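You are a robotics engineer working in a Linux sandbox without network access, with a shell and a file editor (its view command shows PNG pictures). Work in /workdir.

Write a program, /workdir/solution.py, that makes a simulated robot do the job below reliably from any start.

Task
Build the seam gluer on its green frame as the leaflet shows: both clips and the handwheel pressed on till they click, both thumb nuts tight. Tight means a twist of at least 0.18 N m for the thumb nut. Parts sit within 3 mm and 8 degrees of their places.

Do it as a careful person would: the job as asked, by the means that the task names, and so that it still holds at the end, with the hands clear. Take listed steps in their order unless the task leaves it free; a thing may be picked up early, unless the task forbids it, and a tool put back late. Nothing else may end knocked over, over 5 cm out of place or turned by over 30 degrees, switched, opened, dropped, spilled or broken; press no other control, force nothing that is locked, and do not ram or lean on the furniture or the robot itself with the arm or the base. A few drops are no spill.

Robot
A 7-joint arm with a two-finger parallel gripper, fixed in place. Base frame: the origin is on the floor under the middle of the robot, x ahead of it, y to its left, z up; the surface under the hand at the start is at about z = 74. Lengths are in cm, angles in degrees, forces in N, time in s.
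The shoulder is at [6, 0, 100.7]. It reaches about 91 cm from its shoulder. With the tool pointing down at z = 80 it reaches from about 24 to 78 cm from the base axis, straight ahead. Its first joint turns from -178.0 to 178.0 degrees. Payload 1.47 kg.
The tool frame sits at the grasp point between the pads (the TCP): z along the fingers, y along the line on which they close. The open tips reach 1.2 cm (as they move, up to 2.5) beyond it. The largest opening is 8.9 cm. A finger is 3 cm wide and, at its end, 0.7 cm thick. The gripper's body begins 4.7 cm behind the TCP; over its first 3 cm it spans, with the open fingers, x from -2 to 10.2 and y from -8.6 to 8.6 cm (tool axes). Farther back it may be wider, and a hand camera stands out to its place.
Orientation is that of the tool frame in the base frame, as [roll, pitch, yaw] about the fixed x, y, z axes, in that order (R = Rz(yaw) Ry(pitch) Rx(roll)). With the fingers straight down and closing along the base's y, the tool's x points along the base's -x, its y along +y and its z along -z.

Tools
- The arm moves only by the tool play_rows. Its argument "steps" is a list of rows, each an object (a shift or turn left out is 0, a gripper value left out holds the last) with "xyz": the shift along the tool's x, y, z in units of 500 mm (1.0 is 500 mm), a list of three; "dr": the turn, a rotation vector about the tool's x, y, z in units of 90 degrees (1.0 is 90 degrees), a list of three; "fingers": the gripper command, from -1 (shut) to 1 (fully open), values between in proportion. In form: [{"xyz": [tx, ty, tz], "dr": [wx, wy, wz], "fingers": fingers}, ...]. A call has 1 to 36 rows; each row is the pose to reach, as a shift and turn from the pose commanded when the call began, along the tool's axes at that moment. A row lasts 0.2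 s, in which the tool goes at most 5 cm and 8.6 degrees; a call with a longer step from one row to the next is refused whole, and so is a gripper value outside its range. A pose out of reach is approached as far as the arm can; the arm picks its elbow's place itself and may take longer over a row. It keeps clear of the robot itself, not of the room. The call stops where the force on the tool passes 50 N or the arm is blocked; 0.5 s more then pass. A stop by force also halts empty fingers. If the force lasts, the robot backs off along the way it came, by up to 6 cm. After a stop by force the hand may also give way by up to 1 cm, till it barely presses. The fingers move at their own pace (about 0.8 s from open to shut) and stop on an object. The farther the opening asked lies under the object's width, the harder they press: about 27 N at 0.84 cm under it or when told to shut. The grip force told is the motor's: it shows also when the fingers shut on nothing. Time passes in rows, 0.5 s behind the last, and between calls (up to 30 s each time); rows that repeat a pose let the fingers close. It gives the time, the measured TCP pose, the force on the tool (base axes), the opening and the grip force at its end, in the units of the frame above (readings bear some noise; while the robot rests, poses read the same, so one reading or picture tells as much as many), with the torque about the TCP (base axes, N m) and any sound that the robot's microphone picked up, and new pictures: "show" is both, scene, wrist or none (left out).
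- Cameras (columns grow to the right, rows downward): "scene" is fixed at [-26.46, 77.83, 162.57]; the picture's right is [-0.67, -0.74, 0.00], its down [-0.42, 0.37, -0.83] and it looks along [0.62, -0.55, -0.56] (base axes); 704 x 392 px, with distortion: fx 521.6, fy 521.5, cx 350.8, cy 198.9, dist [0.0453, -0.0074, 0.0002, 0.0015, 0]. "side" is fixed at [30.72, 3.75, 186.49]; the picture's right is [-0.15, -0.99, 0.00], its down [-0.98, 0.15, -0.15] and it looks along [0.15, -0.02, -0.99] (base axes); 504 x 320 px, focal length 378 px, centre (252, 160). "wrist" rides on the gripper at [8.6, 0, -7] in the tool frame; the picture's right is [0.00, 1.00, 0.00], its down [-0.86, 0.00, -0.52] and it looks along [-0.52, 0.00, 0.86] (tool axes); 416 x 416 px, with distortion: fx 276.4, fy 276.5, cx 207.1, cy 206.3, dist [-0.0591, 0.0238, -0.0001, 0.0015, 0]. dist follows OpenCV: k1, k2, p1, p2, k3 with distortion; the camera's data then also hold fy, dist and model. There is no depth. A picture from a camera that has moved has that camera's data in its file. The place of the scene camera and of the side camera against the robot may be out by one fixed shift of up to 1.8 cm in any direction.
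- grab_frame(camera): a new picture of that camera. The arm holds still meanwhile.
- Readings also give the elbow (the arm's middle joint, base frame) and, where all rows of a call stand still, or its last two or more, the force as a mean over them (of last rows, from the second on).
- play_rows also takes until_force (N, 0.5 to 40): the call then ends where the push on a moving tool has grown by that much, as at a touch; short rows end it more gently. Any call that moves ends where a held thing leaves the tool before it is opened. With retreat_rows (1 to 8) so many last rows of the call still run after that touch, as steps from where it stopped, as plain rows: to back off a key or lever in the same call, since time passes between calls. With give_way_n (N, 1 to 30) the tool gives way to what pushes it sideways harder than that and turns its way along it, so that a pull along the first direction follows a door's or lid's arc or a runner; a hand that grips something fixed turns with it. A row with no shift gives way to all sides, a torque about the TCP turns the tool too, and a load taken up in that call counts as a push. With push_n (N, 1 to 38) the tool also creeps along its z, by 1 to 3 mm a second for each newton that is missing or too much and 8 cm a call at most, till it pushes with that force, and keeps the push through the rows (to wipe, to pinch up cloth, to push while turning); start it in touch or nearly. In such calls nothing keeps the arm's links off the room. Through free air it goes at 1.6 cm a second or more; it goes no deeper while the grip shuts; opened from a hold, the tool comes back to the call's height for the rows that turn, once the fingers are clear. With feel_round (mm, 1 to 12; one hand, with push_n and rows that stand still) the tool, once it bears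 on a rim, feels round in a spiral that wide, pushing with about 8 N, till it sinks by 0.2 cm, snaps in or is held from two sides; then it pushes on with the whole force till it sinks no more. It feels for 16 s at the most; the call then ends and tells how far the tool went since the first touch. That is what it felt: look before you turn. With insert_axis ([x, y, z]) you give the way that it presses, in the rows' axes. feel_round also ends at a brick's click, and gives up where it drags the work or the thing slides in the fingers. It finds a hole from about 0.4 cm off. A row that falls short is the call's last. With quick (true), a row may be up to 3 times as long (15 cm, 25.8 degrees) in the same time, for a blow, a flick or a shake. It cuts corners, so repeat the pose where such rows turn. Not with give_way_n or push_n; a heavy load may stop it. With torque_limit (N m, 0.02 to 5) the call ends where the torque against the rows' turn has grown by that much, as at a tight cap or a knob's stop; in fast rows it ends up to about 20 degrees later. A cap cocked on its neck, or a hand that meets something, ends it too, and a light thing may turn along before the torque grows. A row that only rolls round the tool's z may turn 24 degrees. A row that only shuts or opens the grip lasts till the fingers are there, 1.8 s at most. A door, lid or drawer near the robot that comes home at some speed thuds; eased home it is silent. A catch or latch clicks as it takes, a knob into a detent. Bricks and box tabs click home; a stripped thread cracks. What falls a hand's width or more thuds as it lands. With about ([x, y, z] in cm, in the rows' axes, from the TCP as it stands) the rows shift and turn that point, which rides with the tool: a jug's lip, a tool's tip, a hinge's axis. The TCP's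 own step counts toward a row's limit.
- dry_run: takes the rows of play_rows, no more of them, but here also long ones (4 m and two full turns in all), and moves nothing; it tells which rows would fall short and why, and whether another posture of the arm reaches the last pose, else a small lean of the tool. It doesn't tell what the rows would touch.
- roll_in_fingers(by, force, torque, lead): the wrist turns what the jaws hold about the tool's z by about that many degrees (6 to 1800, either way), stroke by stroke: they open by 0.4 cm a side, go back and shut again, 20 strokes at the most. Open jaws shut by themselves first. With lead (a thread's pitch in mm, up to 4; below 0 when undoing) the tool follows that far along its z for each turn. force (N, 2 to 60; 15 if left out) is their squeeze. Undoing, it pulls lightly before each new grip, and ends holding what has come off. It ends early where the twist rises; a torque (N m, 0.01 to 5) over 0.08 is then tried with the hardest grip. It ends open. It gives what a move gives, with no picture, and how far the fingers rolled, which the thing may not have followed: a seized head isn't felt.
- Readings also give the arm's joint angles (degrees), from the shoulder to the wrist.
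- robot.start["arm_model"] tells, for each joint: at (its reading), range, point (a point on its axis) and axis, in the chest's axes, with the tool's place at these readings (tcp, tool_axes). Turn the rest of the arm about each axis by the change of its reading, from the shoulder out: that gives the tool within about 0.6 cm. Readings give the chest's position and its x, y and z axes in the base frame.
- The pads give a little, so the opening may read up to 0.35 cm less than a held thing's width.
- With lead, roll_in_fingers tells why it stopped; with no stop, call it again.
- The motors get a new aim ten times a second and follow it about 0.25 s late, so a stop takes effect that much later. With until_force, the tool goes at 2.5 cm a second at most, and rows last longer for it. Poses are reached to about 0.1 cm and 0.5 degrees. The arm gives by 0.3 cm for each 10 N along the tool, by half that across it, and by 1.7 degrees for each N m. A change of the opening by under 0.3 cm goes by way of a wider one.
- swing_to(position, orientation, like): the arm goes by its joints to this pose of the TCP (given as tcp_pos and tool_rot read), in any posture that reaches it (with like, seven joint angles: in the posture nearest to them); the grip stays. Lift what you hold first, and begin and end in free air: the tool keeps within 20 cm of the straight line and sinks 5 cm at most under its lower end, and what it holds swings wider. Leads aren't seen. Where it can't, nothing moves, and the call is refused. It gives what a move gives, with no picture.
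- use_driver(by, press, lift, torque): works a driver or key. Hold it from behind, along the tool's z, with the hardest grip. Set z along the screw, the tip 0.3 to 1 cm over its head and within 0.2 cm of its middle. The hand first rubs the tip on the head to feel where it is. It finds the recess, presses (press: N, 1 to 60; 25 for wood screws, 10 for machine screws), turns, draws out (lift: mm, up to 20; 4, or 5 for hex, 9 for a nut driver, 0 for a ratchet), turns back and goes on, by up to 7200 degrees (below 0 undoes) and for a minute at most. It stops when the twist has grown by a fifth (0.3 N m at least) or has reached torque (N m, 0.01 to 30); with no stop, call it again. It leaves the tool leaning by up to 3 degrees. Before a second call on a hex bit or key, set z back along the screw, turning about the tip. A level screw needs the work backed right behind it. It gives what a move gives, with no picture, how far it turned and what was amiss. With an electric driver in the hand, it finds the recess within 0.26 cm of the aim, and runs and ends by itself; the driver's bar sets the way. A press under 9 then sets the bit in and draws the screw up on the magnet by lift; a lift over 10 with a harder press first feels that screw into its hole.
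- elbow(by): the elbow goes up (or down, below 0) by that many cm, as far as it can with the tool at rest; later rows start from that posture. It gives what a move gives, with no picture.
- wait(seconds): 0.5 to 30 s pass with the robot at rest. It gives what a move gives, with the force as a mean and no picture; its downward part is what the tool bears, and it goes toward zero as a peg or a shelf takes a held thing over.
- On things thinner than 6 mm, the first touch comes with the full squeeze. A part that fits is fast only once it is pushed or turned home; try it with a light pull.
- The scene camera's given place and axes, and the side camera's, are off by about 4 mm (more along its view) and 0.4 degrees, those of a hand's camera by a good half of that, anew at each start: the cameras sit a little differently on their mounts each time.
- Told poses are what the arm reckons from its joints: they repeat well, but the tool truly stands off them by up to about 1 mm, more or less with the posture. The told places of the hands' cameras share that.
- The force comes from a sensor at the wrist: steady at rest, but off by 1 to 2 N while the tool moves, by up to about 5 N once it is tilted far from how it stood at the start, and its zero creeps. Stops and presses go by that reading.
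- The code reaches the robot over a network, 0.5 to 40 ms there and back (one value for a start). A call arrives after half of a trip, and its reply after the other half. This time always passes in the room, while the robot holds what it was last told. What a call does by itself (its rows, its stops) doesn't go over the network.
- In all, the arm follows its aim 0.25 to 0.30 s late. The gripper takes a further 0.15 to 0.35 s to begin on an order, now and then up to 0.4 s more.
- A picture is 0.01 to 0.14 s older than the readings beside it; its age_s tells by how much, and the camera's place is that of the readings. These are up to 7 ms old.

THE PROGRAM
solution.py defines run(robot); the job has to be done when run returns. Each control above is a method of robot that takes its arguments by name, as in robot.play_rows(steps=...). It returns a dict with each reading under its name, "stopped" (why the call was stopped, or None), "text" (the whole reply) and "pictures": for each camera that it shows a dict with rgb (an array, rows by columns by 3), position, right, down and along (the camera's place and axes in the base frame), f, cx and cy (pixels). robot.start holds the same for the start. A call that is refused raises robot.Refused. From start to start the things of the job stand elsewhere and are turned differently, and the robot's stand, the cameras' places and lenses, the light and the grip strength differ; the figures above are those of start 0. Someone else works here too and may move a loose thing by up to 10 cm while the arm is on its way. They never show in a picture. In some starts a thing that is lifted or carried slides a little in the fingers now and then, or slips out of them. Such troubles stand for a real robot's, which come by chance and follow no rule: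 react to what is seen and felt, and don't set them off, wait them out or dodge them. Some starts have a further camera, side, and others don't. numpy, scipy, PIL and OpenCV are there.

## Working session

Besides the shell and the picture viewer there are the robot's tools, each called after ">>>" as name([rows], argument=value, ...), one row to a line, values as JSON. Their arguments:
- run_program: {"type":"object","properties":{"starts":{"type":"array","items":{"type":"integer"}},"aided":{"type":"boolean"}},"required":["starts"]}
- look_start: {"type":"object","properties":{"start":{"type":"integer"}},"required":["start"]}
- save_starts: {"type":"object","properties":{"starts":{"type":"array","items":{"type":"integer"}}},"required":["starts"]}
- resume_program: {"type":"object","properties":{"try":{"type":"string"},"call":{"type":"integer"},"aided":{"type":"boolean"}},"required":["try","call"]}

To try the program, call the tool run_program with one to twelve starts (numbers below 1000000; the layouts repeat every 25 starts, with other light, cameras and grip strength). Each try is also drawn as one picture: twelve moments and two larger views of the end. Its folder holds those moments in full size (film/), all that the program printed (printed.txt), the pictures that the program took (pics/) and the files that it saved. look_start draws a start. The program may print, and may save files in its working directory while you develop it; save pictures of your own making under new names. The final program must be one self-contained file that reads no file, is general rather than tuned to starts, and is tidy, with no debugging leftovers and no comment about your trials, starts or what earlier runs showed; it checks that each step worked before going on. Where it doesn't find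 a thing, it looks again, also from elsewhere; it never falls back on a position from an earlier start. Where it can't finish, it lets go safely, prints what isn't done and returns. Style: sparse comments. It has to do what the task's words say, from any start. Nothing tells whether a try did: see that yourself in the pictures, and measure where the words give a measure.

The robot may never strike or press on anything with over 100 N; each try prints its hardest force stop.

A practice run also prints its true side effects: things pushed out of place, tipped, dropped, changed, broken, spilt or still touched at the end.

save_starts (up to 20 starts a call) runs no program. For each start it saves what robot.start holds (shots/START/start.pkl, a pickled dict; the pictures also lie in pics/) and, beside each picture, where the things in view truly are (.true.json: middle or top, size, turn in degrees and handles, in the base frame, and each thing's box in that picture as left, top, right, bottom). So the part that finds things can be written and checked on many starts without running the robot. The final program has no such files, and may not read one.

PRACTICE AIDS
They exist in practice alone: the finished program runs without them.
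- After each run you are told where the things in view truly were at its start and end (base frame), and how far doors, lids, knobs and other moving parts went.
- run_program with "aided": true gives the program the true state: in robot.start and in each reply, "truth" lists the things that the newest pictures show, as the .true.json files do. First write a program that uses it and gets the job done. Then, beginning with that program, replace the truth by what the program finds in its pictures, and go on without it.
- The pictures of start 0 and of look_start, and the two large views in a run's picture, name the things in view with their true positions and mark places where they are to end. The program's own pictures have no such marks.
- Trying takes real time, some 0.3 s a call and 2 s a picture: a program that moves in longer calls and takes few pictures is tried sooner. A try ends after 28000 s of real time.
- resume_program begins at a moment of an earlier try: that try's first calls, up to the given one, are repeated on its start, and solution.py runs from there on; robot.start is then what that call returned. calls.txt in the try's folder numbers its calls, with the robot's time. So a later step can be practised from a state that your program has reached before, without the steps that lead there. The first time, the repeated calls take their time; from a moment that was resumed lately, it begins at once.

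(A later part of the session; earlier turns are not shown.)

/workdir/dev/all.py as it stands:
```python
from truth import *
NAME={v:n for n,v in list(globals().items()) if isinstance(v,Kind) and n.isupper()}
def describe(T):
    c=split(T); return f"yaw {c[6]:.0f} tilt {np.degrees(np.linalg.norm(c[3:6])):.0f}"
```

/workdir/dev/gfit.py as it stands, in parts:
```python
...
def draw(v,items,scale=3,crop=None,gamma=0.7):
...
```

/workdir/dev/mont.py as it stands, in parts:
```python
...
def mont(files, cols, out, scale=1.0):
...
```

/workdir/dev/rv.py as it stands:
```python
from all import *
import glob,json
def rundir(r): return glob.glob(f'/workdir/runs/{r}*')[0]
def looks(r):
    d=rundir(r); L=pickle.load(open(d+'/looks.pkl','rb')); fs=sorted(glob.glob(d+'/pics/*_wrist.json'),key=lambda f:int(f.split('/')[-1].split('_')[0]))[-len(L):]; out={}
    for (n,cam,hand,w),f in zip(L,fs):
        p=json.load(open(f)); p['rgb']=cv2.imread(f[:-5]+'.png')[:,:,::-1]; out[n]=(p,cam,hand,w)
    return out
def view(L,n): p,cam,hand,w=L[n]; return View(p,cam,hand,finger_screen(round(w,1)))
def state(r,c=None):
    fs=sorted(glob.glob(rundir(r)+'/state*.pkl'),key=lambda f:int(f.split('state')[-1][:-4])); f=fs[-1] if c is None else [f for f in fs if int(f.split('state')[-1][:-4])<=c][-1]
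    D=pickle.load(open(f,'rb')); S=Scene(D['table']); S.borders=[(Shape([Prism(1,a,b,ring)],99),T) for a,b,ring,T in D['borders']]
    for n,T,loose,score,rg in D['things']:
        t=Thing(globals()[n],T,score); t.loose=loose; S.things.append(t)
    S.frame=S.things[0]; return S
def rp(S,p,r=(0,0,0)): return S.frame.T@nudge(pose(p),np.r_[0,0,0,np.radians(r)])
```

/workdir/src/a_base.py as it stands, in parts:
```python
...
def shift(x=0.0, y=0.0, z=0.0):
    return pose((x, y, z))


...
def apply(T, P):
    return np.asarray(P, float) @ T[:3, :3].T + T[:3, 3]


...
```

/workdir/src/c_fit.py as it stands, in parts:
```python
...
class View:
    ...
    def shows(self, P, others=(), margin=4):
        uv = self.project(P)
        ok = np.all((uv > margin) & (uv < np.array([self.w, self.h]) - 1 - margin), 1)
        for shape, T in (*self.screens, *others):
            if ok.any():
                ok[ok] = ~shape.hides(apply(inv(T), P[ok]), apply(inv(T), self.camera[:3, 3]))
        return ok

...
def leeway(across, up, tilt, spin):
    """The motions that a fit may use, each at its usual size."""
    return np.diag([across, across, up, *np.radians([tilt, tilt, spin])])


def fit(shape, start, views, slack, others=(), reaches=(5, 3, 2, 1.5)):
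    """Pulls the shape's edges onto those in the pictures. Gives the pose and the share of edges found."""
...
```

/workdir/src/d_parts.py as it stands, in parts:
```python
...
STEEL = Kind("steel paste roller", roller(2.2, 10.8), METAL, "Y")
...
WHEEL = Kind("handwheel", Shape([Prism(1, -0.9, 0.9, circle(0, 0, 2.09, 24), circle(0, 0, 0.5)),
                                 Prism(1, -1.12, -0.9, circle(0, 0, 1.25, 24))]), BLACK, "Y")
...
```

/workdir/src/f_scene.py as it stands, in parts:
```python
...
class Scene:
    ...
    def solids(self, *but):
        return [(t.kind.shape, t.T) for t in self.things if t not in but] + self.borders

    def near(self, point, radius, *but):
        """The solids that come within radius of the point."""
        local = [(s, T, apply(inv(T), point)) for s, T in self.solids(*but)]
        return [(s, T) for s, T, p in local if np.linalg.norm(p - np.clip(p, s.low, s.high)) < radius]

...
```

```bash
cd /workdir; c() { sed 's/  */ /g; s/\[ /[/g; s/ \]/]/g; s/ q\[[^]]*\]//; s/.insert_axis.: \[[^]]*\]//' | cut -c1-${1:-200}; }; for r in 017_start10 017_start4 015_start3; do echo "#### $r"; sed -n '/MOUNT WHEEL/,/MOUNT PLATE/p' runs/$r/log.txt | sed -n '/held/,$p' | c 330; done; echo "#### 6";  sed -n '/MOUNT WHEEL/,$p' runs/017_start6/log.txt | c 250 | head -48
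```

```text
#### 017_start10
 held 0.39 slid [-0.04 -0.03 -0.] 0.0 | firm [-0.09 -0.06 -0.] | loose 0.46 [0.08 -0.02 -0.19] 0.4 
 #254 t492 play 4 -> [0.08 -13.61 8.1] yaw 90.0 tilt [-0.3 0.2] F[0.2 0.1 0.4] w4.07 
 aim -> tool [0.03 -10.95 8.16] yaw 90.0 tilt [-0.2 0.2] drop 0.0
 #255 t495 play 9 {'until_force': 7} -> [0.04 -12.28 8.15] yaw 90.0 tilt [-0.3 0.2] F[0.1 -1.4 0.2] w4.07 stopped in row 9: '
 #256 t500 play 5 {'push_n': 10, 'feel_round': 4, } -> [-0.07 -10.7 7.89] yaw 89.8 tilt [3.5 0.3] F[0.1 -1.3 0.5] w4.07 the tool went since the first touch: [-0.11, 1.56, -0.25] | heard: pop, snap | stopped in row 5: it sank and bears again, or is held from two sides; the commanded pose is now the measured one
 #257 t501 play 4 {'until_force': 7} -> [0.04 -11.39 8.14] yaw 90.1 tilt [-0.4 0.3] F[-0.1 -0.2 -1.5] w4.05 heard: pop
 #258 t503 play 2 -> [0.02 -11.38 8.21] yaw 90.0 tilt [-0.3 0.4] F[0.2 -0.2 0.6] w4.56 
 #259 t504 play 5 -> [0.04 -11.28 15.25] yaw 90.1 tilt [-0.4 0.1] F[0. 0. 0.6] w4.56 
 #260 look
 inspect hidden 
== MOUNT PLATE (6.2, 0, 7.0) after call 260 real 785 robot 641
#### 017_start4
 held 0.41 slid [-0.06 -0.06 -0.] 0.0 | firm [-0.11 -0.11 -0.] | loose 0.46 [0.01 -0.11 -0.15] 0.3 
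 #252 t487 play 4 -> [-0.06 -13.55 8.12] yaw 89.9 tilt [-0. -0.1] F[0.1 0.1 0.5] w4.06 
 aim -> tool [-0.05 -10.92 8.09] yaw 89.8 tilt [0.1 -0.] drop 0.0
 #253 t489 play 9 {'until_force': 7} -> [-0.04 -11.42 8.01] yaw 89.9 tilt [0. 0.] F[-0.1 -0.9 -2.2] w4.06 
 #254 t491 play 9 {'until_force': 25} -> [-0.02 -10.88 8.04] yaw 89.7 tilt [0.4 -0.1] F[-1. -7.6 -0.6] w4.06 heard: pop
 #255 t493 play 4 -> [-0.02 -10.89 8.05] yaw 89.8 tilt [0.4 -0.1] F[0.4 -4.5 -1.1] w4.06 
 #256 t495 play 2 -> [-0. -10.9 8.05] yaw 89.9 tilt [0.8 -0.1] F[0.2 -0.3 0.1] w4.56 
 #257 t496 play 5 -> [-0.06 -10.64 15.1] yaw 89.8 tilt [0.1 -0.] F[-0.2 0.1 0.2] w4.56 
 #258 look
 inspect hidden 
== MOUNT PLATE (6.2, 0, 7.0) after call 258 real 780 robot 631
#### 015_start3
 held 0.40 slid [-0.08 -0.01 -0.] 0.0 | firm [-0.17 -0.02 -0.] | loose 0.45 [0.03 0.02 -0.23] 0.1 
 #245 t479 play 4 -> [0.08 -13.44 8.04] yaw 90.4 tilt [-0. 0.] F[-0.7 0. -0.1] w4.03 
 aim -> tool [0.05 -10.78 8.12] yaw 90.3 tilt [0.1 0.1] drop 0.0
 #246 t481 play 9 {'until_force': 7} -> [0.04 -11.21 8.] yaw 90.4 tilt [-0. 0.1] F[-0.6 -0.8 -1.8] w4.03 
 #247 t483 play 9 {'until_force': 25} -> [0.08 -10.91 8.13] yaw 89.9 tilt [0.5 -0.] F[0.8 -10.6 -1.5] w4.03 heard: pop
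 #248 t485 play 4 -> [0.09 -10.93 8.13] yaw 90.2 tilt [0.5 0.] F[-0.5 -4.7 -1.1] w4.03 
 #249 t486 play 2 -> [0.11 -10.97 8.19] yaw 90.2 tilt [0.8 0.] F[-0.2 -0.9 0.3] w4.56 
 #250 t488 play 5 -> [0.1 -10.55 15.05] yaw 90.2 tilt [0.1 0.1] F[-0.5 -0.3 0.1] w4.56 
 #251 look
 inspect hidden 
== MOUNT PLATE (6.2, 0, 7.0) after call 251 real 797 robot 688
#### 6
== MOUNT WHEEL (0, -10.32, 5.8) after call 234 real 748 robot 618
 plan WHEEL at [71.23 -41.35 76.17] cost 1.2 pick [13.96 -34.59 4.79] yaw -0.3 tilt [-0.2 -22.] w2.02 G[-0.36 -0.11 2.54] put [-22.09 -17.99 4.65] yaw 45.0 tilt [15.6 -15.6] drop 0.0 STAGE
 #235 t458 play 16 -> [13.86 -34.69 11.71] yaw -0.7 tilt [-0.2 -21.9] F[-0.7 -0.2 -0.1] w5.56 
 #236 look
 confirm 0.71 moved [-0.01 -0.01 0.28] 0.1 
 plan WHEEL at [71.21 -41.36 76.45] cost 5.3 pick [13.52 -35.09 4.67] yaw 89.8 tilt [-0.2 -20.] w4.20 G[-0. -0.6 2.29] put [0. -10.92 8.09] yaw 89.9 tilt [0. -0.] drop 0.0 direct
 #237 t463 play 13 -> [13.43 -35.14 11.66] yaw 89.5 tilt [-0.1 -20.1] F[-0.6 -0.3 0.1] w5.76 
 #238 look
 confirm 0.64 moved [-0. 0.04 -0.04] 0.6 
 plan WHEEL at [71.21 -41.32 76.41] cost 3.5 pick [13.51 -35.03 4.63] yaw -90.8 tilt [-0.4 -20.] w4.20 G[-0. -0.6 2.29] put [0. -10.92 8.09] yaw -90.1 tilt [0. -0.] drop 0.0 direct
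 #239 t472 play 33 -> [13.41 -35.09 11.52] yaw -90.8 tilt [-0.4 -20.] F[-0.4 -0.2 -0.4] w5.76 
 #240 look
 confirm 0.63 moved [-0.04 -0.09 0.1] 0.9 
 plan WHEEL at [71.17 -41.4 76.51] cost 5.2 pick [13.48 -35.13 4.73] yaw 90.1 tilt [-0.1 -20.] w4.20 G[-0. -0.6 2.29] put [0. -10.92 8.09] yaw 89.9 tilt [0. -0.] drop 0.0 direct
 #241 t481 play 33 -> [13.33 -35.15 11.66] yaw 90.1 tilt [-0.1 -20.2] F[-0.4 -0.4 -0.4] w5.76 
 #242 look
 confirm 0.65 moved [0. 0.14 -0.08] 1.5 
 plan WHEEL at [71.17 -41.26 76.43] cost 3.4 pick [13.46 -34.97 4.65] yaw -91.5 tilt [-0.7 -20.] w4.20 G[-0. -0.6 2.29] put [0. -10.92 8.09] yaw -90.1 tilt [0. -0.] drop 0.0 direct
 #243 t490 play 33 -> [13.53 -34.96 11.96] yaw -91.7 tilt [-0.7 -20.2] F[-0.3 -0.3 0.6] w5.76 
 #244 t491 play 1 -> [13.31 -35.06 11.27] yaw -91.2 tilt [-0.8 -19.7] F[-0.6 -0.1 -0.1] w5.76 
 #245 t494 play 12 {'until_force': 6} -> [13.51 -34.94 5.59] yaw -91.3 tilt [-0.5 -20.1] F[-0.7 0. -0.4] w5.76 
 #246 t496 play 6 {'until_force': 5} -> [13.52 -34.94 4.66] yaw -91.3 tilt [-0.5 -20.1] F[-0.5 0.2 0.] w5.76 
 #247 t498 play 2 -> [13.5 -34.96 4.68] yaw -91.6 tilt [-0.6 -20.1] F[-0.9 -0.3 -0.3] w4.12 
 #248 t500 play 5 -> [13.48 -34.97 11.63] yaw -91.6 tilt [-0.6 -20.1] F[-0.6 0. -0.5] w4.12 
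 #249 t502 play 9 -> [0.06 -15.91 18.12] yaw -90.4 tilt [0.3 -0.3] F[-0.5 -0.4 -0.5] w4.12 
 #250 look
 held 0.35 slid [0.09 -0.01 -0.] 0.2 | firm [0.19 -0.03 -0.] | loose 0.41 [0.12 -0.03 -0.03] 2.9 
 #251 t504 play 4 -> [-0. -13.37 8.09] yaw -90.3 tilt [0.2 -0.3] F[-0.6 -0.3 0.] w4.12 
 aim -> tool [0.02 -10.82 8.1] yaw -90.1 tilt [0.1 -0.3] drop 0.0
 #252 t506 play 9 {'until_force': 7} -> [0.08 -11.22 8.07] yaw -90.3 tilt [0.2 -0.3] F[-0.7 -0.2 -0.2] w4.12 
 #253 t508 play 9 {'until_force': 25} -> [0.06 -10.32 8.09] yaw -90.3 tilt [0.1 -0.3] F[-0.7 -2.5 -0.6] w4.12 
 #254 t510 play 5 {'until_force': 25} -> [0. -10.2 8.09] yaw -90.5 tilt [-0.1 -0.3] F[-0.9 -9.4 -0.9] w4.12 heard: snap, pop
 #255 t511 play 4 -> [0.02 -10.21 8.07] yaw -90.4 tilt [-0. -0.3] F[-1.5 -4. -0.3] w4.12 
 #256 t513 play 2 -> [0.03 -10.21 8.08] yaw -90.3 tilt [0.1 -0.3] F[-0.6 -0.2 0.2] w4.72 
 #257 t514 play 5 -> [0.03 -10.01 15.1] yaw -90.3 tilt [0.1 -0.3] F[-0.8 0.2 -0.5] w4.72 
 #258 look
 inspect ASTRAY 0.21 free 0.45 [0.03 0.47 0.08] 0.8 
 #259 t516 play 2 -> [0.53 -12.69 19.56] yaw -78.3 tilt [0.1 -0.3] F[-0.9 0.2 -0.4] w8.88 
 #260 look
 #261 t520 play 16 -> [1.92 -8.72 19.51] yaw 41.9 tilt [0.2 0.1] F[-0.4 0.1 -0.1] w8.88 
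 #262 look
 inspect ASTRAY 0.25 free 0.54 [0.01 0.56 -0.13] 0.0 
 MISHAP the handwheel doesn't sit right
 plan WHEEL at [56.96 -16.61 79.61] cost 1.5 pick [0.01 -10.53 7.13] yaw -90.1 tilt [12. -0.] w4.20 G[-0. -0.77 1.46] put [0. -11.09 7.26] yaw -90.1 tilt [12. -0.] drop 0.0 direct
 #263 t526 play 20 -> [0.02 -10.4 14.17] yaw -90.2 tilt [11.9 -0.] F[-0.5 -0.4 -0.1] w5.69 
 #264 look
 confirm 0.41 moved [0.01 -0.06 0.13] 1.1 
 plan WHEEL at [56.98 -16.67 79.74] cost 1.5 pick [0.01 -10.6 7.26] yaw -91.2 tilt [12. -0.2] w4.20 G[-0. -0.77 1.46] put [0. -11.09 7.26] yaw -90.1 tilt [12. -0.] drop 0.0 direct
```

```bash
cd /workdir/dev; cat > v1.py <<'E'
from rv import *
import sys
ims=[]; C={}
for a in sys.argv[1:]:
    if '_' in a: L=C.setdefault(a,looks(a)); continue
    ims.append(L[int(a)][0]['rgb'][:,:,::-1])
mont(ims,3,'../out/m.png')
E
python v1.py 017_start10 253 260 384 017_start6 250 258 262; ls ../runs/017_start10/film | tail -5
```

```text
07_566s.png
08_787s.png
09_963s.png
10_1131s.png
11_1308s.png
```

View /workdir/out/m.png

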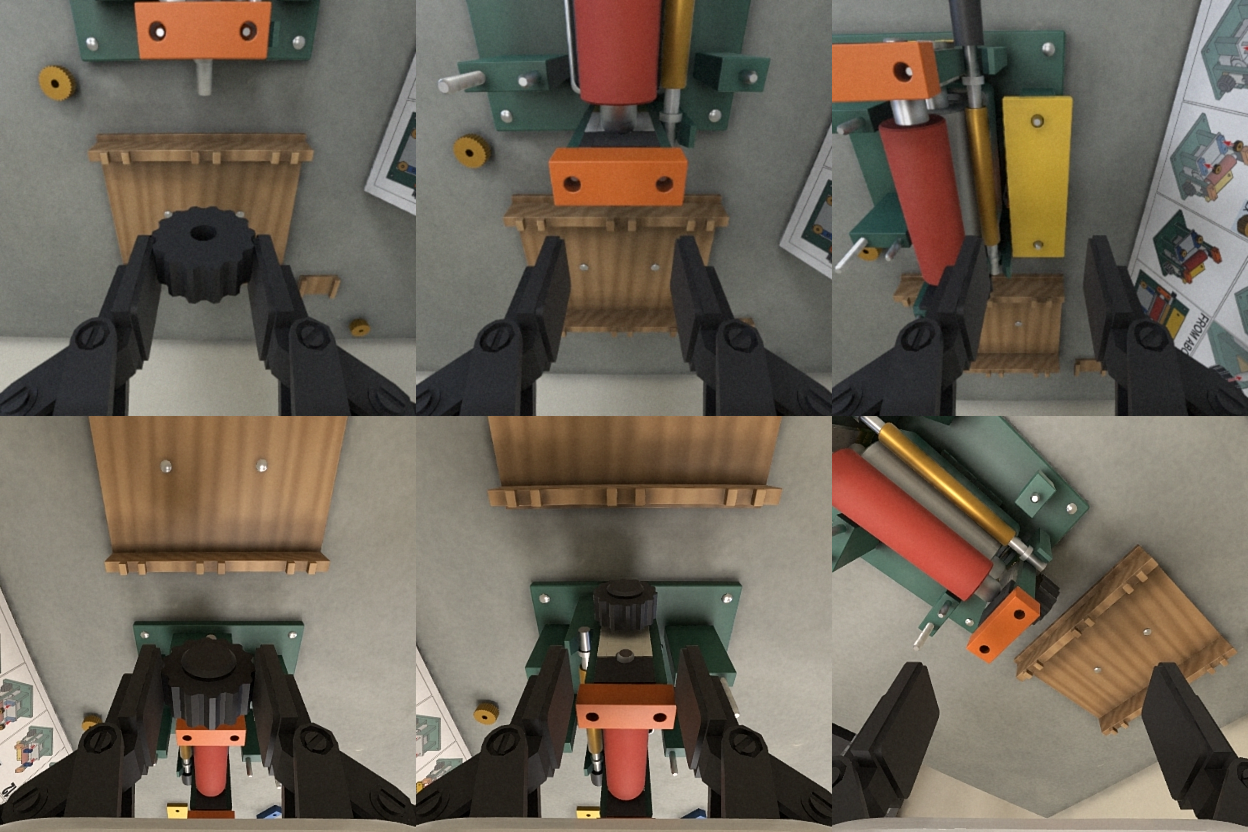

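```bash
cd /workdir/dev; cat > v13.py <<'E'
from rv import *
ims=[]
for r,c0,c1 in (('017_start4',259,999),('015_start3',252,999),('017_start10',261,999),('017_start6',258,262)):
    L=looks(r); S=state(r,max(c0,260)); W=[t for t in S.things if t.kind is WHEEL][0]; W.T=S.frame.T@shift(0,-10.32,5.8)
    P=apply(W.T,WHEEL.shape.wire[::7]); vs=sorted([(view(L,n).shows(P,S.solids(W)).mean(),n) for n in L if c0<=n<=c1],reverse=True)[:3]
    V=[view(L,n) for f,n in vs if f>.15]; out=[]
    for dy in np.arange(-.9,1.0,.15):
        T,sh=fit(WHEEL.shape,W.T@shift(y=dy),V,leeway(.02,.02,.2,.2),S.near(W.middle,15,W),(2,1.5)); out.append(round(sh*100))
    print(r,vs,out)
    for v in V[:2]: ims.append(draw(v,[(WHEEL.shape,W.T)],3,crop=130))
mont(ims,4,'../out/m.png')
E
OMP_NUM_THREADS=1 python v13.py; grep -n -i "wheel" ../src_old/i_work.py | head -5
```

```text
017_start4 [(np.float64(0.8987341772151899), 358), (np.float64(0.8860759493670886), 336), (np.float64(0.6835443037974683), 274)] [16, 16, 18, 17, 27, 25, 50, 59, 28, 25, 20, 21, 22]
015_start3 [(np.float64(0.9240506329113924), 353), (np.float64(0.8987341772151899), 350), (np.float64(0.5822784810126582), 359)] [11, 12, 14, 18, 23, 32, 31, 23, 19, 18, 18, 17, 16]
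017_start10 [(np.float64(0.9367088607594937), 364), (np.float64(0.9367088607594937), 355), (np.float64(0.9113924050632911), 440)] [22, 25, 31, 40, 38, 33, 29, 23, 22, 22, 21, 24, 27]
017_start6 [(np.float64(0.8987341772151899), 258), (np.float64(0.8734177215189873), 260), (np.float64(0.569620253164557), 262)] [17, 19, 20, 22, 22, 24, 25, 25, 35, 48, 51, 29, 28]
16:    (WHEEL, [(0, -10.1, 5.67)], 5.67, 0.0),
208:        if place.seat is None or thing.kind not in (CLIP, WHEEL, NUT):
211:            {CLIP: self.press_clip, WHEEL: self.press_wheel, NUT: self.screw_nut}[thing.kind](at)
230:    def press_wheel(self, at):
241:        if kind is WHEEL:
```

View /workdir/out/m.png

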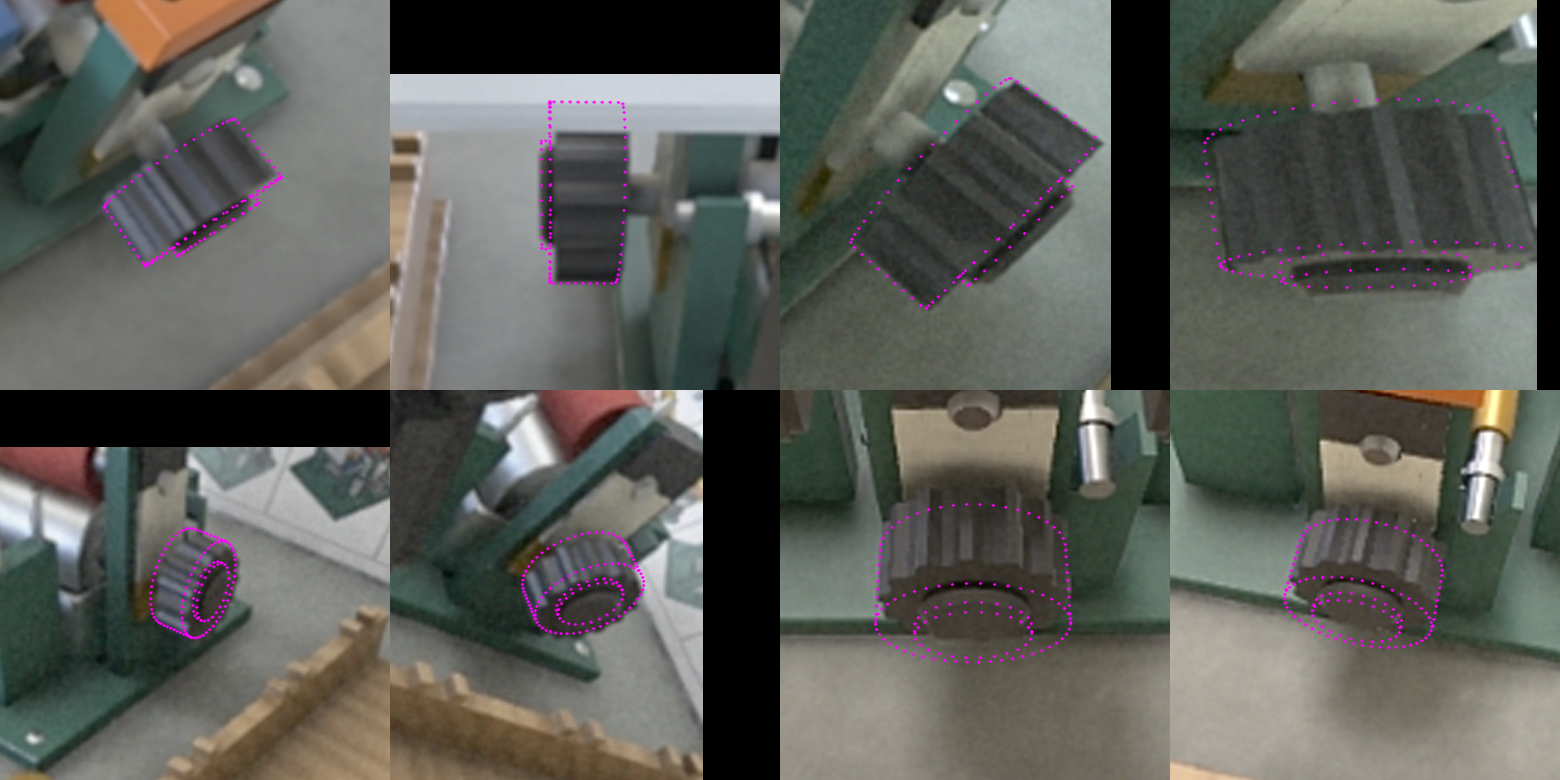

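```bash
cd /workdir/dev; ls ../runs/017_start6/pics | head -4; cat > v13.py <<'E'
from rv import *
ims=[]
for r,c0,c1 in (('017_start6',205,234),('017_start6',258,264),('017_start4',210,242),('017_start4',259,999),('015_start3',252,999)):
    L=looks(r); S=state(r,max(c0,240)); W=[t for t in S.things if t.kind is STEEL][0]; W.T=S.frame.T@shift(0,0,5.8)
    P=apply(W.T,STEEL.shape.wire[::7]); vs=sorted([(round(float(view(L,n).shows(P,S.solids(W)).mean()),2),n) for n in L if c0<=n<=c1],reverse=True)[:3]
    V=[view(L,n) for f,n in vs]; out=[]
    for dy in np.arange(-.6,.8,.15):
        T,sh=fit(STEEL.shape,W.T@shift(y=dy),V,leeway(.02,.02,.2,.2),S.near(W.middle,15,W),(2,1.5)); out.append(round(sh*100))
    print(r,vs,out)
    if r=='017_start6':
        for v in V[:2]: ims.append(draw(v,[(STEEL.shape,W.T)],2))
mont(ims,2,'../out/m.png')
E
OMP_NUM_THREADS=1 python v13.py;  sed -n '/MOUNT STEEL/,/MOUNT ROD/p' ../runs/017_start6/log.txt | grep "held\|inspect"; cat ../runs/017_start6/calls.txt | sed -n 252,255p | cut -c1-300
```

```text
000_scene.json
000_scene.png
000_side.json
000_side.png
017_start6 [(0.24, 205), (0.17, 216), (0.16, 234)] [59, 60, 60, 64, 64, 65, 64, 62, 63, 58]
017_start6 [(0.27, 262), (0.18, 260), (0.16, 258)] [31, 29, 28, 29, 32, 38, 43, 37, 41, 38]
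017_start4 [(0.19, 242), (0.17, 233), (0.11, 224)] [54, 53, 53, 58, 56, 46, 52, 60, 55, 50]
017_start4 [(0.45, 382), (0.4, 358), (0.26, 284)] [17, 16, 19, 22, 25, 32, 22, 17, 20, 19]
015_start3 [(0.4, 353), (0.32, 390), (0.31, 277)] [16, 16, 16, 20, 24, 24, 19, 15, 16, 15]
  held 0.62 slid [-0.    0.02 -0.  ] 0.2 | firm [-0.01  0.04 -0.  ] | loose 0.64 [-0.02  0.03 -0.09] 0.7 T-E [ 0.09 -0.01  0.07]
  inspect ok 0.77 free 0.77 [ 0.08 -0.04 -0.06] 0.0 T-E [0.13 0.04 0.07]
252 505.9 s play_rows
253 508.3 s play_rows
254 509.8 s play_rows
255 511.2 s play_rows
```

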